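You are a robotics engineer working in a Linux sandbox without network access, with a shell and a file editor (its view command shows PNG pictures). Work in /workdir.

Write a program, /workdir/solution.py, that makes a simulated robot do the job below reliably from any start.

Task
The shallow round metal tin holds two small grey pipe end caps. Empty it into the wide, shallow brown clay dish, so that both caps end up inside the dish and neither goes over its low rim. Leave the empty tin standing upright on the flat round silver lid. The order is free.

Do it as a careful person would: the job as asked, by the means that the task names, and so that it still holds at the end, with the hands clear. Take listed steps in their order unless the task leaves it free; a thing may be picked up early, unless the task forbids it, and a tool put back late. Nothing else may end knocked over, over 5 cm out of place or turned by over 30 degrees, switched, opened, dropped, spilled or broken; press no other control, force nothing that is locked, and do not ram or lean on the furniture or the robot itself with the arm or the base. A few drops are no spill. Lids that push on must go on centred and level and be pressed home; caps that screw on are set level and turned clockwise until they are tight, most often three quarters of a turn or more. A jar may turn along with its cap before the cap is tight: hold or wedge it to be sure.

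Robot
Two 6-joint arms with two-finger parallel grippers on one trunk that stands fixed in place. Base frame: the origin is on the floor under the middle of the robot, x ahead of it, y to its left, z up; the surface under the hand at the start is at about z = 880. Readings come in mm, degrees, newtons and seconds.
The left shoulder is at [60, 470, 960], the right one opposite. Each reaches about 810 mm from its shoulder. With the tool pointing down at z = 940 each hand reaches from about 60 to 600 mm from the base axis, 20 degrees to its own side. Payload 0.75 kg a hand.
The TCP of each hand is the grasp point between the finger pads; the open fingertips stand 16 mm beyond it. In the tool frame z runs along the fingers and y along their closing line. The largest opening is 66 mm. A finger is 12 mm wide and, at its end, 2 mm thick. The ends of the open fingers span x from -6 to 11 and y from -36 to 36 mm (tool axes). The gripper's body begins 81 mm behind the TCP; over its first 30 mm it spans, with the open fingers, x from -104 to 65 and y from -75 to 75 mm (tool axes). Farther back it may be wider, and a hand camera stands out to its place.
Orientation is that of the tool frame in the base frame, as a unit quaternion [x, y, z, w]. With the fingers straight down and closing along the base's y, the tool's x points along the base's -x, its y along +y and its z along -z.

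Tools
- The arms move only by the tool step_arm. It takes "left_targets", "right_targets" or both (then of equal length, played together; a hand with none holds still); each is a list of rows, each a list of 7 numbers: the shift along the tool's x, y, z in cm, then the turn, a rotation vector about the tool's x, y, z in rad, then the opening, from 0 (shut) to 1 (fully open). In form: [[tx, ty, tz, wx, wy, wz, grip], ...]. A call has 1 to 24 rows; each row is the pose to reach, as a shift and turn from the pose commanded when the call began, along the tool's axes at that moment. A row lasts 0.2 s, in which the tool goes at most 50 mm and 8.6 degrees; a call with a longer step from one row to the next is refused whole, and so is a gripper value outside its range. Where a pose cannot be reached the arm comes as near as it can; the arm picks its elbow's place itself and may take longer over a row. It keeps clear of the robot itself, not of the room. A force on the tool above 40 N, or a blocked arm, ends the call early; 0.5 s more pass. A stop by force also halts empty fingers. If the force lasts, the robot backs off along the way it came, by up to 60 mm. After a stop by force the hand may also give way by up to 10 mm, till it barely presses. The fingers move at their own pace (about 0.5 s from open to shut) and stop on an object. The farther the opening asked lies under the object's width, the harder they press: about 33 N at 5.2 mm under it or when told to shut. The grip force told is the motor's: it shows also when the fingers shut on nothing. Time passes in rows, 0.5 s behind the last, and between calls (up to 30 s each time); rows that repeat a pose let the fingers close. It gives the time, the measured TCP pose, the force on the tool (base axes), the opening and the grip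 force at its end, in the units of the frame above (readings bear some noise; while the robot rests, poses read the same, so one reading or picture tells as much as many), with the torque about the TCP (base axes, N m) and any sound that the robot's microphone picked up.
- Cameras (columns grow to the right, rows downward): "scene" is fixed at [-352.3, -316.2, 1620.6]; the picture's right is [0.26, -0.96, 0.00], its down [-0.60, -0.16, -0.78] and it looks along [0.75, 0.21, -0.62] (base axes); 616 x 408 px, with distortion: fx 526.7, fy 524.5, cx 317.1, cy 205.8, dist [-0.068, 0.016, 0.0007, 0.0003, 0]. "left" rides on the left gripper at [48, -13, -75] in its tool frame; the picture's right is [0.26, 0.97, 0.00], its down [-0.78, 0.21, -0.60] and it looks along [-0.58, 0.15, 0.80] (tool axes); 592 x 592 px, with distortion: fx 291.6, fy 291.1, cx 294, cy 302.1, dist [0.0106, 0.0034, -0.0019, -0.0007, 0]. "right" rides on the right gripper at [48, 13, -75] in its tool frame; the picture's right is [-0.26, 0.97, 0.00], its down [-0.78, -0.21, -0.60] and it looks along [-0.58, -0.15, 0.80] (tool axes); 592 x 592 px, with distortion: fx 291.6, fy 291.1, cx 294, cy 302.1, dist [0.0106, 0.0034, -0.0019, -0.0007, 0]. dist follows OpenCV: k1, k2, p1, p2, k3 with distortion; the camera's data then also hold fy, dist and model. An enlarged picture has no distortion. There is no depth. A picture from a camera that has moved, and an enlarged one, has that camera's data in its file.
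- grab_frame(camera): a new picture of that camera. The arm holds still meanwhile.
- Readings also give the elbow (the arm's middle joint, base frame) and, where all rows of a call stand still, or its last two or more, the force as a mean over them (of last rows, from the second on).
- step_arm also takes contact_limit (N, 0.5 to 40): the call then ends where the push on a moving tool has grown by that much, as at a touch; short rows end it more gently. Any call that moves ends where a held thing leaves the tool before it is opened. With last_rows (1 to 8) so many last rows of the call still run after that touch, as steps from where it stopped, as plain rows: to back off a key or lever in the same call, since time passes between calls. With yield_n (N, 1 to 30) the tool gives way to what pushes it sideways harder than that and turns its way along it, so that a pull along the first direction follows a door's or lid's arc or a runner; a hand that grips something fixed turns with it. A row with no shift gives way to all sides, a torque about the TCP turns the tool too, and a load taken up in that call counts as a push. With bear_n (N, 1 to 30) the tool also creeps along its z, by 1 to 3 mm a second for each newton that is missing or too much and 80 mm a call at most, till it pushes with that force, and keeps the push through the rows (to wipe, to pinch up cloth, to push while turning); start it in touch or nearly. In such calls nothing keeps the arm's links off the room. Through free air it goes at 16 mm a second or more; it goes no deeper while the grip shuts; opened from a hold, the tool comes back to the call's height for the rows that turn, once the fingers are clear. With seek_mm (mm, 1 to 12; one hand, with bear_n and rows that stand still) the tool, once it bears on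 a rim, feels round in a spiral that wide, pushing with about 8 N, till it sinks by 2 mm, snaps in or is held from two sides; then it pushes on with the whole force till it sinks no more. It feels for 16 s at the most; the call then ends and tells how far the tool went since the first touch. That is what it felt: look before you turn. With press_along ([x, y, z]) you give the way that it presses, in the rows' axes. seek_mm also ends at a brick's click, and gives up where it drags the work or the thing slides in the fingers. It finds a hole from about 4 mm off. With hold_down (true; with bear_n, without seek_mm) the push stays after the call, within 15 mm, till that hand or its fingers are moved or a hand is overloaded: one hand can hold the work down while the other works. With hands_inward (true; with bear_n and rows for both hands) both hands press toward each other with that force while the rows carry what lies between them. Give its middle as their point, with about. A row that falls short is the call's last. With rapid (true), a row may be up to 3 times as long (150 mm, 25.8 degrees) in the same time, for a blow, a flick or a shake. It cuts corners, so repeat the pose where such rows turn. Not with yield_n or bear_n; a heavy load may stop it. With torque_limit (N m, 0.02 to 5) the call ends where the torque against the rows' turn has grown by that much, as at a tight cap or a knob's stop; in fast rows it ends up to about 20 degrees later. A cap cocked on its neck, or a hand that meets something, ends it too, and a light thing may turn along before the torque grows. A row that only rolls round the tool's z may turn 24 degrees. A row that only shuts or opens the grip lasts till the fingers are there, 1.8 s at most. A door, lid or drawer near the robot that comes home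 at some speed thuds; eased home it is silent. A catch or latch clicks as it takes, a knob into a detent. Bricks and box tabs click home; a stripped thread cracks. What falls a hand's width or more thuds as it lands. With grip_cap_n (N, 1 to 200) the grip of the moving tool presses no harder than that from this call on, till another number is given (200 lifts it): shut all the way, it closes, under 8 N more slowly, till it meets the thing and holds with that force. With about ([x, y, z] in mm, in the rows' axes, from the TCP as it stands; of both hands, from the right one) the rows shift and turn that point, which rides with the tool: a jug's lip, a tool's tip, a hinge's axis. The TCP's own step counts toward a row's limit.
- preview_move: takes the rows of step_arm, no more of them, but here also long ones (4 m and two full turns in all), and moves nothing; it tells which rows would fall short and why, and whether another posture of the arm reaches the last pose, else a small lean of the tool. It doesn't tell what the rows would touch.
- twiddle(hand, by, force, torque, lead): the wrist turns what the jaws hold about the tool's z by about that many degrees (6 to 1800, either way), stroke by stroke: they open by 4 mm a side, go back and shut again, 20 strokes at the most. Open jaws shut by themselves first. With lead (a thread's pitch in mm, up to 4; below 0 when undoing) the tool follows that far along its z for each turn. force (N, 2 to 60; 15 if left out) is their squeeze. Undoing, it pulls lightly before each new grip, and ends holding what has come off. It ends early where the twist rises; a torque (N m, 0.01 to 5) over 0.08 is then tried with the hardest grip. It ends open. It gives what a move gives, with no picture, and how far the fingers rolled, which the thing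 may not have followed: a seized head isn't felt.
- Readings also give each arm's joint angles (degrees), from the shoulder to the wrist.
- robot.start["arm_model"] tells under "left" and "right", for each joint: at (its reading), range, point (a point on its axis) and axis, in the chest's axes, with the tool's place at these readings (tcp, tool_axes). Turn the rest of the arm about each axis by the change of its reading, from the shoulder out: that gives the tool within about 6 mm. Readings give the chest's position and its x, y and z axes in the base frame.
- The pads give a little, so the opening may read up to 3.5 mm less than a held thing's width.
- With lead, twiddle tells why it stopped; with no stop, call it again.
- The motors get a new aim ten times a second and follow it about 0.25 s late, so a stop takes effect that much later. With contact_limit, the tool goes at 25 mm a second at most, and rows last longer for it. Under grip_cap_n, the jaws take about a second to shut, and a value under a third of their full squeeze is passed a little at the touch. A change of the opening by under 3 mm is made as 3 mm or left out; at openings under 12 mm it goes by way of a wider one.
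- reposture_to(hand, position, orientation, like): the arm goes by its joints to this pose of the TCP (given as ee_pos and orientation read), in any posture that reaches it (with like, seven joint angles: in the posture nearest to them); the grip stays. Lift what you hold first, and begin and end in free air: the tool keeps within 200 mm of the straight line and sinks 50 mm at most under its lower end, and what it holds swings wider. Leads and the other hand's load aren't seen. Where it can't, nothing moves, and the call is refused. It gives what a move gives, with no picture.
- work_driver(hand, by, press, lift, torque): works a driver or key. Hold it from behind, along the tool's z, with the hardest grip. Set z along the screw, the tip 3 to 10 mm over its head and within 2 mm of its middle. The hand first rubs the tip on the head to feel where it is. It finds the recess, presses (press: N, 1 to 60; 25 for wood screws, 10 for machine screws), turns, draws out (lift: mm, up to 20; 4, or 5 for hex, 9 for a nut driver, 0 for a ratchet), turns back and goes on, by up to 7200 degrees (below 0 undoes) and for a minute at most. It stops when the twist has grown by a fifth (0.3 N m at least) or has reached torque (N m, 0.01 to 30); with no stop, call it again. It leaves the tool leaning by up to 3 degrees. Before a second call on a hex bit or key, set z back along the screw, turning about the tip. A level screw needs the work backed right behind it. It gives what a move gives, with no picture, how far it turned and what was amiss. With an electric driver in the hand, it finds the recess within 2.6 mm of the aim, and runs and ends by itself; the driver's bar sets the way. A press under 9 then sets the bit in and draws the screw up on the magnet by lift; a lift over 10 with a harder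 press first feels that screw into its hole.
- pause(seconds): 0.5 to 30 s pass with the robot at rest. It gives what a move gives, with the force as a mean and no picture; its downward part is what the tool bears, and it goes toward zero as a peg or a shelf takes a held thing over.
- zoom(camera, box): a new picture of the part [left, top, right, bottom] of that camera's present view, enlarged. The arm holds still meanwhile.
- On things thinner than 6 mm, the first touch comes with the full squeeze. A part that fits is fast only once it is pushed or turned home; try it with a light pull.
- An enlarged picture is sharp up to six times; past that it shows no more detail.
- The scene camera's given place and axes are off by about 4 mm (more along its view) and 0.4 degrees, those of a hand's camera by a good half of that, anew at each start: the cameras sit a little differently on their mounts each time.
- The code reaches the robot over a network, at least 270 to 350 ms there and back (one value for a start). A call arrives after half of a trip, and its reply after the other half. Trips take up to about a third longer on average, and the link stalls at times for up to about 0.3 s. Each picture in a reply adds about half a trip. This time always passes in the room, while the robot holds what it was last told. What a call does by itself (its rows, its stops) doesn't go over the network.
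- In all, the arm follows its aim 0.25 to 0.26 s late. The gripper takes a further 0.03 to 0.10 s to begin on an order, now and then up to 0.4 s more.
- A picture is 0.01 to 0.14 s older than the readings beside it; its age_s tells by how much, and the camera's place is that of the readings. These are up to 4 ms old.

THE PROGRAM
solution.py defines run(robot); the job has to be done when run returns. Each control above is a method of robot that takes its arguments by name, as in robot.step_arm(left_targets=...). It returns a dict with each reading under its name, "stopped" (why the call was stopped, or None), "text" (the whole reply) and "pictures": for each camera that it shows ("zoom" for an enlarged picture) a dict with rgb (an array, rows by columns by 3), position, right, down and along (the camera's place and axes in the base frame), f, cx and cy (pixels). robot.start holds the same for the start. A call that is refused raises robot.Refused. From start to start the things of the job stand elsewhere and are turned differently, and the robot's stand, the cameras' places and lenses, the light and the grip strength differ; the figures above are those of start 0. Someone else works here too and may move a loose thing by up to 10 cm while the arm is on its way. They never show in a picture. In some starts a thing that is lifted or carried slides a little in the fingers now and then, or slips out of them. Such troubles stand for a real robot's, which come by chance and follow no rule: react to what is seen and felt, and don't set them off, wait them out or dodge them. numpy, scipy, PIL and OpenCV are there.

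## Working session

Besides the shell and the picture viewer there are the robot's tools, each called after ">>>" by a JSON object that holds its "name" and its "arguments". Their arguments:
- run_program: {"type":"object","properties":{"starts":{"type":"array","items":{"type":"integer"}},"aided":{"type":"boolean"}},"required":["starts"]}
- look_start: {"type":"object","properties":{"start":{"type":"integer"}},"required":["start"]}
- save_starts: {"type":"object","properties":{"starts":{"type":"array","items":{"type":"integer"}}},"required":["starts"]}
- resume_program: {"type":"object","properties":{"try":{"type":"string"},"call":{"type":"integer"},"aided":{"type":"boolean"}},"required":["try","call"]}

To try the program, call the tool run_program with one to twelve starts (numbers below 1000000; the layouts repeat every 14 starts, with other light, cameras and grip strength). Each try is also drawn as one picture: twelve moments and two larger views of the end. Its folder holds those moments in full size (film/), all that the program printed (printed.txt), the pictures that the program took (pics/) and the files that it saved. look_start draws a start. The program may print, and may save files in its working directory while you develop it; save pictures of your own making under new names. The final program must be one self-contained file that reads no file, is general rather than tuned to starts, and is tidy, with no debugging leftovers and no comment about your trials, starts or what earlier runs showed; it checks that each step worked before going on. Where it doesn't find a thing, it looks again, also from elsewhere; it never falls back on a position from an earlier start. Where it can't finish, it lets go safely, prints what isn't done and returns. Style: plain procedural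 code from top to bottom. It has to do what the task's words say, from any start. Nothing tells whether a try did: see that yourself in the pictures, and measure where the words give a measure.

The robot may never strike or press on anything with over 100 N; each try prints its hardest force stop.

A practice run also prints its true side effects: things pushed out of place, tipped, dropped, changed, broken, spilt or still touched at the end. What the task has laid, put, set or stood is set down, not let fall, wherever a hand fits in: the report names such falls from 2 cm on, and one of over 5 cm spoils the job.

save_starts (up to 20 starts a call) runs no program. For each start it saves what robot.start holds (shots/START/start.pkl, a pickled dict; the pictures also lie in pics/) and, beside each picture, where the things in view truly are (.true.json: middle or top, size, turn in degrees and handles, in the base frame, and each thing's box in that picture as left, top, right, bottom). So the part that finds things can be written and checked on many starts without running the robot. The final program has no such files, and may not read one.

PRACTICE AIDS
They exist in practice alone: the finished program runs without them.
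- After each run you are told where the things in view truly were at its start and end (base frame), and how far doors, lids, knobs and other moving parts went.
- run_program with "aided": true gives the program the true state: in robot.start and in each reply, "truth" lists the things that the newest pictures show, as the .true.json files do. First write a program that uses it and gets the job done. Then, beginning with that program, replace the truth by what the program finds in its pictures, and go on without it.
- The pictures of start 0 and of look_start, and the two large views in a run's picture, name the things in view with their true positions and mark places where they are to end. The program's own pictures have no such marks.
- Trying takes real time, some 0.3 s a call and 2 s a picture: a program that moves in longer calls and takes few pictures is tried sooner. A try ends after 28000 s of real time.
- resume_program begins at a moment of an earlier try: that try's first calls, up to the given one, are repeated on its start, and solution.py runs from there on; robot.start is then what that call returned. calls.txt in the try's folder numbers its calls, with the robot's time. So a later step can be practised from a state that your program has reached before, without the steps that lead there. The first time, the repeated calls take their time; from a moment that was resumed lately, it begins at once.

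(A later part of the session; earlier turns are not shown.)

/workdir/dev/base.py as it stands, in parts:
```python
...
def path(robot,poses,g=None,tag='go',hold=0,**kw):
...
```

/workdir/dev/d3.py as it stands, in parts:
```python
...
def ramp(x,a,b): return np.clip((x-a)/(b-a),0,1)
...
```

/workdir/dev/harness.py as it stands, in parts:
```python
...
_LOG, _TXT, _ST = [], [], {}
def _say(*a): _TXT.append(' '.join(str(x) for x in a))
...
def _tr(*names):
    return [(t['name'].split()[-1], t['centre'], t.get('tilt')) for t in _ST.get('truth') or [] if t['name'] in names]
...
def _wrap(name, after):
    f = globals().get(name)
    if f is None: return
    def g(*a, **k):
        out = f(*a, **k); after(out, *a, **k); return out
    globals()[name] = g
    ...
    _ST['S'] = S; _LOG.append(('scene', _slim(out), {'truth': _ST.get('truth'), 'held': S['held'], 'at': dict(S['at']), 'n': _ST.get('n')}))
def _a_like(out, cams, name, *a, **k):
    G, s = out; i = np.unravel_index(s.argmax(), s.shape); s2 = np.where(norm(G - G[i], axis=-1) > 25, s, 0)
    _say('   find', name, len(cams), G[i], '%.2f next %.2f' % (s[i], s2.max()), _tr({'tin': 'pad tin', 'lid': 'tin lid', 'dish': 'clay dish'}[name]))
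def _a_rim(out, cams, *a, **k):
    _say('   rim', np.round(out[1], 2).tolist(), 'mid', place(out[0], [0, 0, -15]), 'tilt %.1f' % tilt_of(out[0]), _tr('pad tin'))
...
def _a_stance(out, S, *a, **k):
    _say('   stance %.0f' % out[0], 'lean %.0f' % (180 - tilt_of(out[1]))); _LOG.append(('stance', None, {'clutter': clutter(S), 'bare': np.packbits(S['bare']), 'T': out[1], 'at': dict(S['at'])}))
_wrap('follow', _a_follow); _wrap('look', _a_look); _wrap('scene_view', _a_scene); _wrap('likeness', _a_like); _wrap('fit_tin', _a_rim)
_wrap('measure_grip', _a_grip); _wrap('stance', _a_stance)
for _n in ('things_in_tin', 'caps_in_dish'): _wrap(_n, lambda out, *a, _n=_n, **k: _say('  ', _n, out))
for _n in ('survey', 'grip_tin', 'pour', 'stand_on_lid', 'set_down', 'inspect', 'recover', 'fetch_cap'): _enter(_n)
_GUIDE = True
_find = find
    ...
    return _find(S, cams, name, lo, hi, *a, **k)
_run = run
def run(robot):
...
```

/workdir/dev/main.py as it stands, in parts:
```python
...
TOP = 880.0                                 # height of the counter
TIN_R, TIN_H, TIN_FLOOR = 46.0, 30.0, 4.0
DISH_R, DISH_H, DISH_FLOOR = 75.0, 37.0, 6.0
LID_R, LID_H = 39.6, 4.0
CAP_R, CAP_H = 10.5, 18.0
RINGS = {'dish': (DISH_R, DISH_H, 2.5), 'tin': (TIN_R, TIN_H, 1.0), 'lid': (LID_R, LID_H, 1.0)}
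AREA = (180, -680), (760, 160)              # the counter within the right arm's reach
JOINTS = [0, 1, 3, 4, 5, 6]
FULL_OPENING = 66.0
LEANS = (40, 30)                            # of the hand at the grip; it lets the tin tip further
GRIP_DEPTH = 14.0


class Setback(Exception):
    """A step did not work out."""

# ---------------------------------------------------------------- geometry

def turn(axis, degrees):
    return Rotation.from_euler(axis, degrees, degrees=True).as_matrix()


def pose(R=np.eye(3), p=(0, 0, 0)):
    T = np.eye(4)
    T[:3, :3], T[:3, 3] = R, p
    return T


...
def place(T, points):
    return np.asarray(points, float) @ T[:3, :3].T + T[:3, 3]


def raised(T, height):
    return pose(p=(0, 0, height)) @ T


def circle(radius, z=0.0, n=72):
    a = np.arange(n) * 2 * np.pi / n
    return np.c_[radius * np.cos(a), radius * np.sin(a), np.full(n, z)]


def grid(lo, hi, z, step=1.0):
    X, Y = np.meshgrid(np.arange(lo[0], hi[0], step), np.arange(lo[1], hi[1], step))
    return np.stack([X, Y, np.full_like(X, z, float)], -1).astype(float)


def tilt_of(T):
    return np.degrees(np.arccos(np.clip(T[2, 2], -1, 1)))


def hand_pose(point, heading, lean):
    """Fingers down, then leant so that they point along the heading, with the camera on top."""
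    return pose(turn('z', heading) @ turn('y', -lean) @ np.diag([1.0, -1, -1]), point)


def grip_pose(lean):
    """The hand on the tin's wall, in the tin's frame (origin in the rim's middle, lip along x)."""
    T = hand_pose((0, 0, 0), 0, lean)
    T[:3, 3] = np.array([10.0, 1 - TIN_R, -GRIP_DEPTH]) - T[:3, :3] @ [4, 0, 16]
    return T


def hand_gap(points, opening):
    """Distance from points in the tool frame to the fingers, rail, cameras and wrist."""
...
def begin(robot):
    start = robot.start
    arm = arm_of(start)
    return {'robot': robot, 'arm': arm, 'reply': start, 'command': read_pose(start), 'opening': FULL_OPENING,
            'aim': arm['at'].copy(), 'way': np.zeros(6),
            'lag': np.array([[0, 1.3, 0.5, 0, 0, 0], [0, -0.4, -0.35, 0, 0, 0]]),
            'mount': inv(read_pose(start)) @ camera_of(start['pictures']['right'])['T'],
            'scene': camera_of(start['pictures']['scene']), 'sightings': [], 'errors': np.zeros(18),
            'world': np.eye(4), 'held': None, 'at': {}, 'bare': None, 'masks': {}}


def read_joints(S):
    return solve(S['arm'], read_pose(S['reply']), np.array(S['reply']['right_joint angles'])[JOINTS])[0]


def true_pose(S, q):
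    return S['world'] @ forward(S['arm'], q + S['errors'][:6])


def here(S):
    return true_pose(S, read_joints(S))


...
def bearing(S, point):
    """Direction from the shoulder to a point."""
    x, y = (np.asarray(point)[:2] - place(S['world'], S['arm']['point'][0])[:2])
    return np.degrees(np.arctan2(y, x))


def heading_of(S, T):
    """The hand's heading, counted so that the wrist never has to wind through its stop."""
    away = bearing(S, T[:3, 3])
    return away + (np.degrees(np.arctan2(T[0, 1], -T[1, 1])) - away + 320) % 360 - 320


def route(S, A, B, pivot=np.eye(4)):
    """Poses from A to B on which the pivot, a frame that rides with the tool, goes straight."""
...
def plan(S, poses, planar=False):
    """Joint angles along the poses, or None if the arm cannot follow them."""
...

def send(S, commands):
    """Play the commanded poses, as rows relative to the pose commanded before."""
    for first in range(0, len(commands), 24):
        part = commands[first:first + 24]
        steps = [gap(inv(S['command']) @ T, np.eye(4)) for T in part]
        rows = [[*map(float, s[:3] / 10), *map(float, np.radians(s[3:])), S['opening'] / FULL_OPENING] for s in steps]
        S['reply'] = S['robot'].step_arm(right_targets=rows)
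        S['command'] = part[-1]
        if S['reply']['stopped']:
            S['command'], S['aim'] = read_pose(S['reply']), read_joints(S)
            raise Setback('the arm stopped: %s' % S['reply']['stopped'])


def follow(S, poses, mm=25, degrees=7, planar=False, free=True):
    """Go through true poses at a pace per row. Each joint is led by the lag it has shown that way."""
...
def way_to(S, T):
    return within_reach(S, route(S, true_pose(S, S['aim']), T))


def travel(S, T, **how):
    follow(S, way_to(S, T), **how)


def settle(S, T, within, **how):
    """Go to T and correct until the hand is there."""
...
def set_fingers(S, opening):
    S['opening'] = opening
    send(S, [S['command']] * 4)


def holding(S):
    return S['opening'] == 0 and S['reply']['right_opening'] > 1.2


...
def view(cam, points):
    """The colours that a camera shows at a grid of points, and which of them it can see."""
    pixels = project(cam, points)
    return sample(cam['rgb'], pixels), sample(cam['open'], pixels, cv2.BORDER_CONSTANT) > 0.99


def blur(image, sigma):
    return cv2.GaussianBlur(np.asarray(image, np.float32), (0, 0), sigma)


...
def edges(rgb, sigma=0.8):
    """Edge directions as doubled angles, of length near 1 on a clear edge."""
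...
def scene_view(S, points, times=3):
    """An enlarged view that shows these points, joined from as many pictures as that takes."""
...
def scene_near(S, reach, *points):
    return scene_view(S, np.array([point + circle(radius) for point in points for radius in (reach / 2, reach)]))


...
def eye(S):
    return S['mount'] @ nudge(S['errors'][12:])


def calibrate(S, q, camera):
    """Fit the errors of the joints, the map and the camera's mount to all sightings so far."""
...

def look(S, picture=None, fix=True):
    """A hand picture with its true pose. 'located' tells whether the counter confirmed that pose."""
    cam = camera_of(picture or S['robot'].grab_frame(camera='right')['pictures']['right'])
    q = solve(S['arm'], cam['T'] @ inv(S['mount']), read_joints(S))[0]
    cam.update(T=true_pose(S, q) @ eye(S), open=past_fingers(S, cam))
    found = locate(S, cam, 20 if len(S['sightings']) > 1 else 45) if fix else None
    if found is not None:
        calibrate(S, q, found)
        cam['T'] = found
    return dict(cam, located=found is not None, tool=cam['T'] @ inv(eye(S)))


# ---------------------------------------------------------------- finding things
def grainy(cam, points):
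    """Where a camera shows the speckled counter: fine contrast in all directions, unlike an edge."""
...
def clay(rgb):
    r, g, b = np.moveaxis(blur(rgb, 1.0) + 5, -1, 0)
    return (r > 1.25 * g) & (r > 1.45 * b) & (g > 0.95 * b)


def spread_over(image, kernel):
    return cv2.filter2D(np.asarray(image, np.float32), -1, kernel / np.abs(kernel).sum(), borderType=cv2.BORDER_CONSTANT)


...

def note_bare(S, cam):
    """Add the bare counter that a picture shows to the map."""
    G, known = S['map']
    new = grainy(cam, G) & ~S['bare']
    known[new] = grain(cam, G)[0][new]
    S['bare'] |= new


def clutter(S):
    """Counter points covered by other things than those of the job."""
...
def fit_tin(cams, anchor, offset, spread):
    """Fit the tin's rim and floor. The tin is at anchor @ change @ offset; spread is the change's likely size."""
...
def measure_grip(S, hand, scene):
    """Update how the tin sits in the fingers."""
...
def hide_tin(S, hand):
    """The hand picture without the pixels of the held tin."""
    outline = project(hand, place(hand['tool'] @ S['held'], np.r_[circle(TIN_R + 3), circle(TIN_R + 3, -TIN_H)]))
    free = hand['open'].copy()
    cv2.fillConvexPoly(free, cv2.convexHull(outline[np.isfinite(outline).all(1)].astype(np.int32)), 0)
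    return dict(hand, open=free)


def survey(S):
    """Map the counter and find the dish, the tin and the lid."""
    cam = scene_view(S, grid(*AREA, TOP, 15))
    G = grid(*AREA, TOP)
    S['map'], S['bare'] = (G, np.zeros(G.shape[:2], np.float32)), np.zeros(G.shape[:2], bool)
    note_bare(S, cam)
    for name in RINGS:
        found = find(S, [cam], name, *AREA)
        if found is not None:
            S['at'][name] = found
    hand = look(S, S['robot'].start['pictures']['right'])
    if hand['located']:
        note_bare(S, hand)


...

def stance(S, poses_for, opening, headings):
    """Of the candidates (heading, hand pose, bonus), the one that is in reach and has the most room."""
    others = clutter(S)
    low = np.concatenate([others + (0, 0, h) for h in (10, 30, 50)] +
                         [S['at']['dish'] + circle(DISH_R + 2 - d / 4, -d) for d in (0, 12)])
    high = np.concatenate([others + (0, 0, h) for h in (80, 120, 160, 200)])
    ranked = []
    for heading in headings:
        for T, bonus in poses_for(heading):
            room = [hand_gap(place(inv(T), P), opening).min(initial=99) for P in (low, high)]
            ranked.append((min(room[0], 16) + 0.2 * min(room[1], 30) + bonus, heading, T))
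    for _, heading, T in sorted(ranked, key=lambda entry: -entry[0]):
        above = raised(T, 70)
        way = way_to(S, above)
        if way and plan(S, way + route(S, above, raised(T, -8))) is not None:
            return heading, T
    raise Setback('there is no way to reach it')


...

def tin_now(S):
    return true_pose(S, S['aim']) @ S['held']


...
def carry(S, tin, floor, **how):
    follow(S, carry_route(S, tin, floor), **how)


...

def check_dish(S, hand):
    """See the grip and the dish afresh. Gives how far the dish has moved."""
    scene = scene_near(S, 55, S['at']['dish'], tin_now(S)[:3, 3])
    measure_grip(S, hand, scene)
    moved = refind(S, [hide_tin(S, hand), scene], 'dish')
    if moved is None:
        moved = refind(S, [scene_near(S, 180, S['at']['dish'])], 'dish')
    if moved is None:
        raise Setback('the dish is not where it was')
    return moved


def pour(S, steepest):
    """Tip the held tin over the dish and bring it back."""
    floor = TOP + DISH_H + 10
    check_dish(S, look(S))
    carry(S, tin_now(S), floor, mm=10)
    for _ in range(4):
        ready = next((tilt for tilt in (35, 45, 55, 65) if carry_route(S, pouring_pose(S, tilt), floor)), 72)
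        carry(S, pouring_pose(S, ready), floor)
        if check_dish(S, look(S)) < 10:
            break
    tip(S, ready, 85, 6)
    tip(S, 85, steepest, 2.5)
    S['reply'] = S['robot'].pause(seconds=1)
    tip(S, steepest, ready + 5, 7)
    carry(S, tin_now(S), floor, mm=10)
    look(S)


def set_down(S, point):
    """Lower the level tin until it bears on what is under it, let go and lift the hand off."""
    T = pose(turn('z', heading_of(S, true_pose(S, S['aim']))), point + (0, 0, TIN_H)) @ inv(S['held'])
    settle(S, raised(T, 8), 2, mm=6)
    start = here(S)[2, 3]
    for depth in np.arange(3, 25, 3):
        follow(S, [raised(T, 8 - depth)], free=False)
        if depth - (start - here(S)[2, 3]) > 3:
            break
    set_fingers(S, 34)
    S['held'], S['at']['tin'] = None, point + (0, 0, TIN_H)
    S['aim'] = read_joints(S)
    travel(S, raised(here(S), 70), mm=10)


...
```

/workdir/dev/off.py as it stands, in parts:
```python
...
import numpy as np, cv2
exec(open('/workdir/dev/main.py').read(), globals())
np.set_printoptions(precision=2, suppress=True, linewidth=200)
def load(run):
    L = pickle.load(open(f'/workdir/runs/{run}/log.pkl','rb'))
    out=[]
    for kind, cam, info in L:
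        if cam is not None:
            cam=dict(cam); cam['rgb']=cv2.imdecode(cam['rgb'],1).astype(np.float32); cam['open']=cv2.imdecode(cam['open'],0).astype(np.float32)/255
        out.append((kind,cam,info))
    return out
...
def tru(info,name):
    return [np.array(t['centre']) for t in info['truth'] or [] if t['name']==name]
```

View /tmp/a.png

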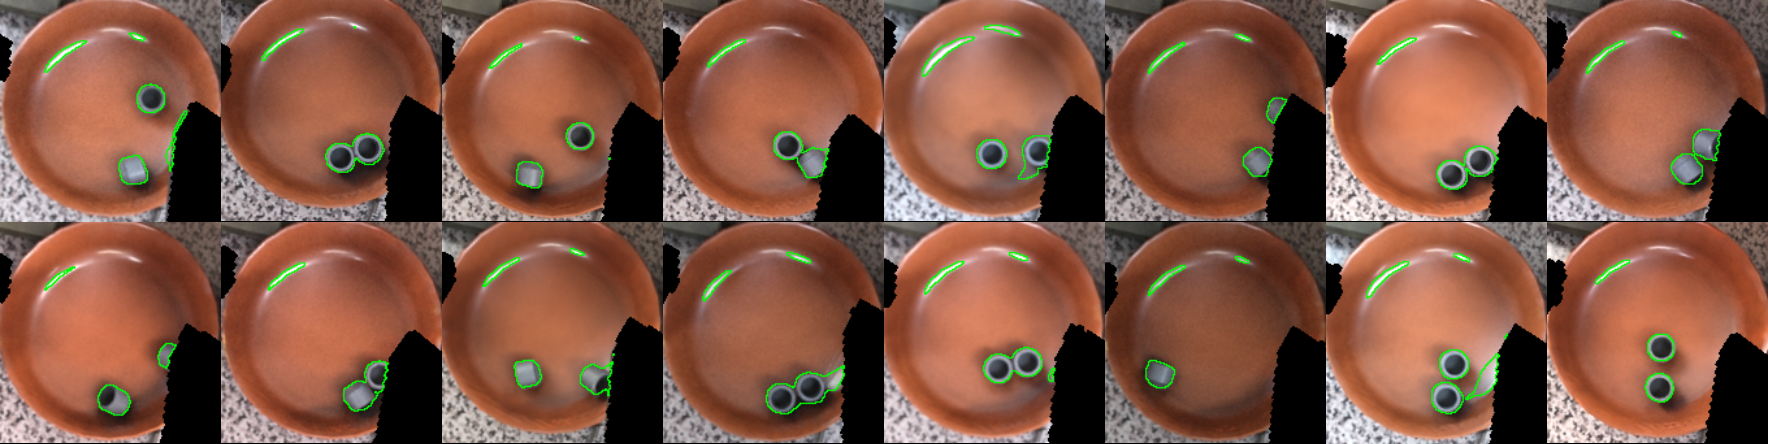

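```bash
cd /workdir && python3 - <<'EOF'
s=open('dev/main.py').read()
def rep(a,b,new):
    global s
    i=s.index(a); j=s.index(b,i) if b else len(s); s=s[:i]+new+s[j:]
s=s.replace("""RINGS = {'dish': (DISH_R, DISH_H, 2.5), 'tin': (TIN_R, TIN_H, 1.0), 'lid': (LID_R, LID_H, 1.0)}
""","""RIMS = {'dish': (DISH_R, DISH_H), 'tin': (TIN_R, TIN_H), 'lid': (LID_R, LID_H)}
SURE = {'dish': 0.3, 'tin': 0.5, 'lid': 0.45}   # the least likeness that counts as found
""")
s=s.replace("""LEANS = (40, 30)                            # of the hand at the grip; it lets the tin tip further
GRIP_DEPTH = 14.0
""","""LEANS = (40, 30, 15, 0)                     # of the hand at the grip; from 30 on the tin can be tipped out
GRIP_DEPTH = 14.0
GRIP_FORCE = 10.0                           # a hard pinch would wedge the curved wall out of the fingers
""")
s=s.replace("RINGS","RIMS")
s=s.replace("""'world': np.eye(4), 'held': None, 'at': {}, 'bare': None, 'masks': {}}""",
"""'world': np.eye(4), 'map': None, 'bare': None, 'masks': {},
            'at': {}, 'slope': np.eye(3), 'held': None, 'lifted': False, 'pours': 0}""")
s=s.replace("S['reply'] = S['robot'].step_arm(right_targets=rows)","S['reply'] = S['robot'].step_arm(right_targets=rows, **limits)")
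s=s.replace("def send(S, commands):","def send(S, commands, **limits):")
s=s.replace("send(S, [S['command']] * 4)","send(S, [S['command']] * 4, grip_cap_n=GRIP_FORCE)")
rep('def spread_over(','def note_bare(','''def ramp(value, none, full):
    return np.clip((value - none) / (full - none), 0, 1)


def spread_over(image, kernel):
    return cv2.filter2D(np.asarray(image, np.float32), -1, kernel, borderType=cv2.BORDER_CONSTANT)


def mean_over(image, seen, kernel):
    return spread_over(image * seen, kernel) / np.maximum(spread_over(seen, kernel), 0.05 * kernel.sum())


def likeness(cam, name, plane, reach):
    """Places on a plane, and how much each looks like the middle of the thing's rim."""
    radius = RIMS[name][0]
    edge = int(radius) + 12
    G = place(plane, grid((-reach - edge,) * 2, (reach + edge,) * 2, 0))
    y, x = np.mgrid[-edge:edge + 1, -edge:edge + 1]
    r, doubled = np.hypot(x, y), 2 * np.arctan2(y, x)
    rim = np.exp(-0.5 * ((r - radius) / (2.5 if name == 'dish' else 1.0)) ** 2)
    inside, around = 1.0 * (r < radius - 4), 1.0 * (np.abs(r - radius - 7) < 4)
    rgb, seen = view(cam, G)
    field, orange = edges(rgb) * seen[..., None], clay(rgb)
    score = spread_over(field[..., 0], rim * np.cos(doubled)) + spread_over(field[..., 1], rim * np.sin(doubled))
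    shown = spread_over(seen, rim) / rim.sum()
    score /= rim.sum() * np.maximum(shown, 0.5)
    if name == 'dish':
        score *= ramp(mean_over(orange, seen, inside), 0.2, 0.55) * ramp(mean_over(orange, seen, around), 0.6, 0.25)
    else:
        counter = grainy(cam, G)
        grey, warmth = blur(np.log(rgb.mean(2) + 10), 1.5), blur(np.log((rgb[..., 0] + 10) / (rgb[..., 2] + 10)), 1.5)
        if counter.any():
            grey, warmth = grey - np.median(grey[counter]), warmth - np.median(warmth[counter])
        bright, speckled = mean_over(grey, seen, inside), mean_over(counter, seen, inside)
        shading = np.sqrt(np.abs(mean_over(grey ** 2, seen, inside) - bright ** 2))
        free = mean_over(counter | orange, seen, around)
        score *= ramp(free, -0.2, 0.6)
        if name == 'tin':
            score *= ramp(speckled, 0.7, 0.4) * ramp(shading, 0.05, 0.12) * ramp(bright, -0.9, -0.55) * ramp(bright, 0.5, 0.2)
        else:
            score = (score + 0.3 * ramp(free, 0.6, 1) * ramp(shown, 0.3, 0.6)) * ramp(bright, -0.3, 0)
            score *= ramp(speckled, 0.3, 0.1) * ramp(shading, 0.24, 0.12)
        score *= ramp(mean_over(warmth > 0.12, seen, inside), 0.35, 0.1)
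    return G[edge:-edge, edge:-edge], score[edge:-edge, edge:-edge]


def peak(G, score):
    best = np.unravel_index(score.argmax(), score.shape)
    weight = np.maximum(score - 0.85 * score[best], 1e-9) * (norm(G - G[best], axis=-1) < 5)
    return (G * weight[..., None]).sum((0, 1)) / weight.sum(), score[best]


def find(S, cams, name, reach=130):
    """Update a thing's place from fresh pictures. Gives how far it has moved, or None if it is not seen."""
    last = S['at'].get(name)
    if last is None:
        last, reach = np.r_[np.mean(AREA, 0), TOP + RIMS[name][1]], int(np.ptp(AREA, axis=0).max() / 2)
    views = [likeness(cam, name, pose(S['slope'] if name == 'tin' else np.eye(3), last), reach) for cam in cams]
    G, score = views[0][0], np.max([score for _, score in views], 0)
    score *= ((G[..., :2] > AREA[0]) & (G[..., :2] < AREA[1])).all(-1)
    score *= 1 + 0.2 * ramp(norm(G - last, axis=-1), 10, 6) * (name in S['at'])
    middle, sure = peak(G, score)
    if sure < SURE[name]:
        return None
    S['at'][name] = middle
    return norm(middle - last)


def find_fallen_tin(S, cams):
    """Find the tin level or leaning, and fit its whole pose. The hand's picture comes first."""
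    best = 0, None
    for tilt, ways in ((0, 1), (12, 8), (24, 12), (36, 16)):
        for way in np.arange(ways) * 360 / ways:
            height = 3 + TIN_R * np.sin(np.radians(tilt)) + TIN_H * np.cos(np.radians(tilt))
            plane = pose(turn('zyz', [-way, tilt, way]), np.r_[S['at']['tin'][:2], TOP + height])
            views = [likeness(cam, 'tin', plane, 110) for cam in cams]
            middle, sure = peak(views[0][0], sum(blur(score, 1.5) for _, score in views))
            if sure > best[0]:
                best = sure, pose(plane[:3, :3], middle)
    if best[0] < 0.3:
        return False
    tin, scores = fit_tin(cams, best[1], np.eye(4), [3, 3, 4, 5, 5, 0.01])
    if scores[0] < 0.3:
        return False
    S['at']['tin'], S['slope'] = tin[:3, 3], tin[:3, :3] if tilt_of(tin) > 5 else np.eye(3)
    return True


def pick_spots(G, score, least):
    """The places of the highest scores, at least a cap's width apart."""
    spots = []
    while score.max() > least:
        spots.append(peak(G, score)[0])
        score = score * (norm(G - spots[-1], axis=-1) > 1.7 * CAP_R)
    return spots


def caps_in_dish(S, hand):
    dish = S['at']['dish']
    G = grid(dish[:2] - DISH_R, dish[:2] + DISH_R, TOP + DISH_FLOOR + CAP_H / 2)
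    rgb, seen = view(hand, G)
    red, green, blue = np.moveaxis(blur(rgb, 1) + 5, -1, 0)
    grey = (red < 1.12 * blue) & (green < 1.25 * np.median(red)) & seen & (norm(G[..., :2] - dish[:2], axis=-1) < DISH_R - 7)
    disc = cv2.getStructuringElement(cv2.MORPH_ELLIPSE, (17, 17))
    return len(pick_spots(G, spread_over(grey, disc / disc.sum()), 0.8))


''')
rep('def survey(S):','# ------','''def survey(S):
    """Map the counter with the scene camera and get a first idea of where the things are."""
    cam = scene_view(S, grid(*AREA, TOP, 15))
    G = grid(*AREA, TOP)
    S['map'], S['bare'] = (G, np.zeros(G.shape[:2], np.float32)), np.zeros(G.shape[:2], bool)
    note_bare(S, cam)
    hand = look(S, S['robot'].start['pictures']['right'])
    for name in RIMS:
        find(S, [cam, hand] if hand['located'] else [cam], name)


''')
s=s.replace("""        calibrate(S, q, found)
        cam['T'] = found
""","""        calibrate(S, q, found)
        cam['T'] = found
        if S['held'] is None:
            note_bare(S, cam)
""")
s=s.replace("def look(S, picture=None, fix=True):","def look(S, picture=None):").replace(" else 45) if fix else None"," else 45)")
rep('def stance(','def tin_now(','''def stance(S, candidates, opening, above):
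    """Of the candidates (hand pose, bonus, label), the one with most room that can be reached from above."""
    others = clutter(S)
    low = [others + (0, 0, h) for h in (10, 30, 50)]
    if 'dish' in S['at']:
        low += [S['at']['dish'] + circle(DISH_R + 2 - d / 2, -d) for d in (0, 10, 20)]
    low, high = np.concatenate(low), np.concatenate([others + (0, 0, h) for h in (80, 120, 160, 200, 240)])

    def merit(candidate):
        T, bonus, _ = candidate
        room = [hand_gap(place(inv(T), P), opening).min(initial=99) for P in (low, high)]
        counter = hand_gap(place(inv(T), grid(T[:2, 3] - 240, T[:2, 3] + 240, TOP - 5, 8)), opening).min()
        return np.interp(min(room[0], counter), [0, 3, 16], [-20, 3, 16]) + 0.2 * min(room[1], 30) + bonus

    for T, _, label in sorted(candidates, key=merit, reverse=True):
        way = way_to(S, raised(T, above))
        if way and plan(S, way + route(S, way[-1], raised(T, -8))) is not None:
            return T, label
    raise Setback('there is no way to reach it')


def look_down(S, point, swing=-50):
    """Look down on a point between the open fingers. swing: the best heading, counted from the arm's."""
    sight = [5, 0, 16] - S['mount'][:3, 3]
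    candidates = []
    for turned in np.arange(-100, -19, 10):
        R = hand_pose((0, 0, 0), bearing(S, point) + turned, 37)[:3, :3]
        for back in (0, 40, 80):
            shift = R @ sight * 145 / (R @ sight)[2] - R @ [5, 0, 16] - turn('z', bearing(S, point)) @ [back, 0, 0]
            candidates.append((pose(R, np.r_[point[:2], TOP] + shift), -0.04 * abs(turned - swing) - 0.1 * back, None))
    S['opening'] = FULL_OPENING
    travel(S, stance(S, candidates, FULL_OPENING, 0)[0])
    return look(S)


def draw_back(S, y):
    """Hold the hand high over the counter's near edge, where it hides little, and look from there."""
    now = true_pose(S, S['aim'])
    S['opening'] = FULL_OPENING
    travel(S, pose(now[:3, :3], (min(now[0, 3], 300), y, max(now[2, 3], TOP + 200))), mm=35)
    return look(S)


def seek(S, name):
    """Find a thing with the empty hand, from one side after another. Gives the hand's picture of it."""
    for attempt, (dx, dy, swing) in enumerate([(0, 0, -50), (0, 0, -90), (-60, 60, -50), (-30, -50, -70)]):
        near = S['at'].get(name, S['at'].get('tin', np.r_[np.mean(AREA, 0), TOP]))
        hand = look_down(S, near + (dx, dy, 0), swing)
        if hand['located'] and name == 'tin' and S['lifted']:
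            if find_fallen_tin(S, [hand, scene_near(S, 100, near)]):
                return hand
        elif hand['located'] and find(S, [hand], name) is not None:
            return hand
        if attempt == 1:
            hand = draw_back(S, near[1] + 60)
            S['at'].pop(name, None)
            find(S, [scene_view(S, grid(*AREA, TOP, 15)), hand], name)
            if name == 'tin':
                S['at'].setdefault(name, np.r_[near[:2], TOP + TIN_H])
    raise Setback('the %s was not found' % name)


def grip_tin(S):
    """Pinch the tin's wall and lift it. Gives the hand's lean."""
    for _ in range(5):
        away = bearing(S, S['at']['tin'])
        grips = [(pose(S['slope'] @ turn('z', away + swing)) @ grip_pose(lean), swing, lean)
                 for swing in range(-140, -14, 5) for lean in LEANS]
        T, lean = stance(S, [(pose(p=S['at']['tin']) @ grip, -0.4 * (LEANS[0] - lean) - 0.03 * abs(swing + 60), lean)
                             for grip, swing, lean in grips], 18, 70)
        up = S['slope'][:, 2]
        for height, opening, pace, limit in ((70, 50, 25, 8), (24, 18, 12, 4)):
            S['opening'], last = opening, S['at']['tin']
            settle(S, pose(p=height * up) @ T, limit - 1.5, mm=pace)
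            hand = look(S)
            moved = find(S, [hand], 'tin')
            if moved is None or moved > limit:
                break
            T = pose(p=S['at']['tin'] - last) @ T
        else:
            settle(S, T, 2, mm=6)
            set_fingers(S, 0)
            if holding(S) and S['reply']['right_opening'] < 12:
                S['held'], S['lifted'] = inv(grip_pose(lean)), True
                travel(S, raised(T, 40), mm=10)
                return lean
            set_fingers(S, 24)
        travel(S, raised(T, 70), mm=12)
        if moved is None:
            seek(S, 'tin')
    raise Setback('the tin could not be gripped')


''')
rep('def check_dish(','def pour(','''def check(S, name):
    """With the tin in hand, see the grip and a thing afresh. Gives how far the thing has moved."""
    hand, scene = look(S), scene_near(S, 55, S['at'][name], tin_now(S)[:3, 3])
    measure_grip(S, hand, scene)
    moved = find(S, [hide_tin(S, hand), scene], name)
    return find(S, [scene_near(S, 170, S['at'][name])], name) if moved is None else moved


''')
s=s.replace("""    check_dish(S, look(S))
    carry(S, tin_now(S), floor, mm=10)
""","""    check(S, 'dish')
    carry(S, tin_now(S), floor, mm=10)
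""")
s=s.replace("""        if check_dish(S, look(S)) < 10:
            break
""","""        moved = check(S, 'dish')
        if moved is None:
            raise Setback('the dish is not where it was')
        if moved < 10:
            break
    S['pours'] += 1
""")
s=s.replace("""    carry(S, tin_now(S), floor, mm=10)
    look(S)
""","""    carry(S, tin_now(S), floor, mm=10)
    measure_grip(S, look(S), scene_near(S, 55, tin_now(S)[:3, 3]))
""")
rep('def set_down(',None,'''def standing_pose(S, point):
    """The held tin's pose standing on a point, turned so that the hand has room."""
    away = bearing(S, point)
    tins = [(pose(turn('z', away + swing), point + (0, 0, TIN_H)), swing) for swing in range(-130, -14, 5)]
    return stance(S, [(tin @ inv(S['held']), -0.03 * abs(swing + 30), tin) for tin, swing in tins], 34, 70)[1]


def set_down(S, tin):
    """Bring the tin over a pose, lower it level until it bears, let go and lift the hand off."""
    carry(S, raised(tin, 60), TOP + DISH_H + 10)
    carry(S, raised(tin, 22), TOP, mm=10)
    measure_grip(S, look(S), scene_near(S, 55, tin_now(S)[:3, 3]))
    T = tin @ inv(S['held'])
    settle(S, raised(T, 8), 2, mm=6)
    start = here(S)[2, 3]
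    for depth in np.arange(3, 25, 3):
        follow(S, [raised(T, 8 - depth)], free=False)
        if depth - (start - here(S)[2, 3]) > 3:
            break
    let_go(S)


def let_go(S):
    if S['held'] is not None:
        S['at']['tin'], S['slope'] = np.r_[tin_now(S)[:2, 3], TOP + TIN_H + 2], np.eye(3)
    set_fingers(S, max(S['opening'], 34))
    S['held'], S['aim'] = None, read_joints(S)
    travel(S, raised(here(S), np.clip(TOP + 110 - here(S)[2, 3], 5, 80)), mm=10)


def stand_on_lid(S):
    for _ in range(4):
        tin = standing_pose(S, S['at']['lid'])
        carry(S, raised(tin, 60) @ pose(p=(-100, 0, 0)), TOP + DISH_H + 10)
        moved = check(S, 'lid')
        if moved is None:
            raise Setback('the lid is not where it was')
        if moved < 10:
            break
    set_down(S, pose(tin[:3, :3], S['at']['lid'] + (0, 0, TIN_H)))


def free_spot(S):
    """The nearest place where the tin can stand on bare counter, away from the dish and the lid."""
    G = S['map'][0]
    free = cv2.morphologyEx(S['bare'].astype(np.uint8), cv2.MORPH_CLOSE, np.ones((5, 5))) > 0
    for name in ('dish', 'lid'):
        if name in S['at']:
            free &= norm(G[..., :2] - S['at'][name][:2], axis=-1) > RIMS[name][0]
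    room = cv2.distanceTransform(np.pad(free, 1).astype(np.uint8), cv2.DIST_L2, 5)[1:-1, 1:-1]
    merit = np.minimum(room, TIN_R + 15) - 0.02 * norm(G - tin_now(S)[:3, 3], axis=-1)
    return G[np.unravel_index(merit.argmax(), merit.shape)]


def recover(S):
    """After a setback, get the hand empty and free."""
    if S['held'] is not None and holding(S):
        carry(S, tin_now(S), TOP + DISH_H + 10, mm=10)
        set_down(S, standing_pose(S, free_spot(S)))
    else:
        let_go(S)


def take_stock(S):
    """Find the things with the empty hand. Gives the number of caps missing and whether the tin is on the lid."""
    hand = seek(S, 'tin')
    lid_seen = find(S, [hand], 'lid') is not None
    on_lid = S['lifted'] and not lid_seen and 'lid' in S['at'] and norm(S['at']['tin'][:2] - S['at']['lid'][:2]) < 12
    if 'lid' not in S['at']:
        seek(S, 'lid')
    if not S['lifted']:
        if find(S, [hand], 'dish') is None:
            seek(S, 'dish')
        return 2, False
    caps = caps_in_dish(S, seek(S, 'dish'))
    return max(2 - caps, 0), on_lid and tilt_of(pose(S['slope'])) == 0


def run(robot):
    S = begin(robot)
    missing, on_lid = 2, False
    survey(S)
    draw_back(S, S['at'].get('tin', np.mean(AREA, 0))[1] - 30)
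    for rounds_left in range(7, -1, -1):
        try:
            if S['opening'] == 0 or rounds_left < 7:
                recover(S)
            missing, on_lid = take_stock(S)
            if not rounds_left or on_lid and (not missing or S['pours'] > 2):
                break
            if grip_tin(S) >= 30 and missing and S['pours'] <= 2:
                pour(S, 126 if S['pours'] else 120)
            stand_on_lid(S)
        except (Setback, robot.Refused) as trouble:
            print('Setback:', trouble)
    draw_back(S, S['at']['dish'][1] + 100)
    if missing:
        print('Not done: %d of the caps are not in the dish.' % missing)
    if not on_lid:
        print('Not done: the tin does not stand on the lid.')
''')
open('dev/main.py','w').write(s)
h=open('dev/harness.py').read()
i=h.index('_GUIDE = True'); j=h.index('_run = run')
h=h[:i]+h[j:]
i=h.index('def _a_like('); j=h.index('def _a_rim(')
h=h[:i]+'''def _a_peak(out, G, s): _ST['peak'] = (out[0], out[1], np.where(norm(G - out[0], axis=-1) > 25, s, 0).max())
def _a_find(out, S, cams, name, *a, **k):
    _say('   find', name, len(cams), _ST['peak'][0], '%.2f next %.2f' % _ST['peak'][1:], 'NONE' if out is None else 'moved %.0f' % out, _tr({'tin': 'pad tin', 'lid': 'tin lid', 'dish': 'clay dish'}[name]))
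'''+h[j:]
h=h.replace("_wrap('likeness', _a_like)","_wrap('peak', _a_peak); _wrap('find', _a_find)")
h=h.replace("""_say('   stance %.0f' % out[0], 'lean %.0f' % (180 - tilt_of(out[1]))); _LOG.append(('stance', None, {'clutter': clutter(S), 'bare': np.packbits(S['bare']), 'T': out[1], 'at': dict(S['at'])}))""",
"""_say('   stance %.0f' % heading_of(S, out[0]), 'lean %.0f' % (180 - tilt_of(out[0]))); _LOG.append(('stance', None, {'clutter': clutter(S), 'bare': np.packbits(S['bare']), 'T': out[0], 'at': dict(S['at'])}))""")
h=h.replace("('things_in_tin', 'caps_in_dish')","('caps_in_dish', 'find_fallen_tin', 'take_stock', 'stray_cap')").replace("'inspect',","'take_stock', 'seek',")
open('dev/harness.py','w').write(h)
EOF
cd dev && cat > d1.py <<'EOF'
from off import *
import time
NAMES={'tin':'pad tin','lid':'tin lid','dish':'clay dish'}
runs=sorted(os.path.basename(os.path.dirname(p)) for p in glob.glob('/workdir/runs/00[678]*/log.pkl'))
if len(sys.argv)>1: runs=sys.argv[1:]
for run in runs:
    L=load(run); row=[]; t=time.time()
    cam,info=L[0][1:]
    for name in RIMS:
        c=tru(L[1][2],NAMES[name]) or tru(info,NAMES[name])
        G,s=likeness(cam,name,pose(p=np.r_[np.mean(AREA,0),TOP+RIMS[name][1]]),420); d=norm(G[...,:2]-c[0][:2],axis=-1)
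        s*=((G[..., :2] > AREA[0]) & (G[..., :2] < AREA[1])).all(-1)
        s2=np.where(d>30,s,0); j=np.unravel_index(s2.argmax(),s.shape)
        row.append('%s %.2f/%.2f'%(name,s[d<20].max(),s2.max()))
    n=''
    if len(L)>15 and L[-2][0]=='look': n=caps_in_dish({'at':L[-2][2]['at']},L[-2][1])
    print(run,' | '.join(row),n,'%.1fs'%(time.time()-t))
EOF
python3 d1.py
```

```text
006_start1 dish 0.72/0.19 | tin 0.86/0.40 | lid 0.80/0.08  2.5s
006_start10 dish 0.83/0.17 | tin 0.86/0.31 | lid 0.86/0.18  2.4s
006_start4 dish 0.74/0.22 | tin 0.84/0.41 | lid 0.81/0.22 2 2.3s
006_start7 dish 0.37/0.08 | tin 0.88/0.28 | lid 0.84/0.20  2.4s
007_start14 dish 0.40/0.19 | tin 0.86/0.40 | lid 0.99/0.38 2 2.5s
007_start15 dish 0.66/0.28 | tin 0.88/0.38 | lid 0.99/0.14  2.5s
007_start16 dish 0.82/0.15 | tin 0.90/0.32 | lid 1.14/0.18  2.5s
007_start17 dish 0.55/0.21 | tin 0.85/0.26 | lid 0.52/0.15 2 2.7s
007_start19 dish 0.74/0.27 | tin 0.84/0.44 | lid 0.04/0.20 2 2.3s
007_start20 dish 0.44/0.11 | tin 0.87/0.28 | lid 0.80/0.17 2 2.3s
007_start22 dish 0.84/0.19 | tin 0.91/0.34 | lid 0.85/0.17 1 2.4s
007_start23 dish 0.67/0.24 | tin 0.90/0.32 | lid 0.85/0.38  2.5s
008_start15 dish 0.66/0.28 | tin 0.88/0.38 | lid 0.99/0.15 2 2.7s
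008_start16 dish 0.81/0.16 | tin 0.91/0.32 | lid 1.16/0.17 2 3.1s
008_start23 dish 0.67/0.24 | tin 0.90/0.30 | lid 0.88/0.35 1 2.6s
008_start25 dish 0.67/0.21 | tin 0.80/0.44 | lid 0.95/0.21 2 2.4s
008_start26 dish 0.60/0.23 | tin 0.73/0.37 | lid 1.07/0.19 2 2.4s
008_start27 dish 0.75/0.23 | tin 0.89/0.58 | lid 0.87/0.14 2 2.4s
008_start35 dish 0.85/0.23 | tin 0.87/0.30 | lid 0.82/0.24 2 2.5s
008_start38 dish 0.68/0.22 | tin 0.88/0.37 | lid 0.85/0.14 1 2.4s
008_start40 dish 0.69/0.20 | tin 0.82/0.35 | lid 0.80/0.24 2 2.3s
008_start43 dish 0.42/0.17 | tin 0.88/0.26 | lid 0.94/0.09 2 2.4s
```

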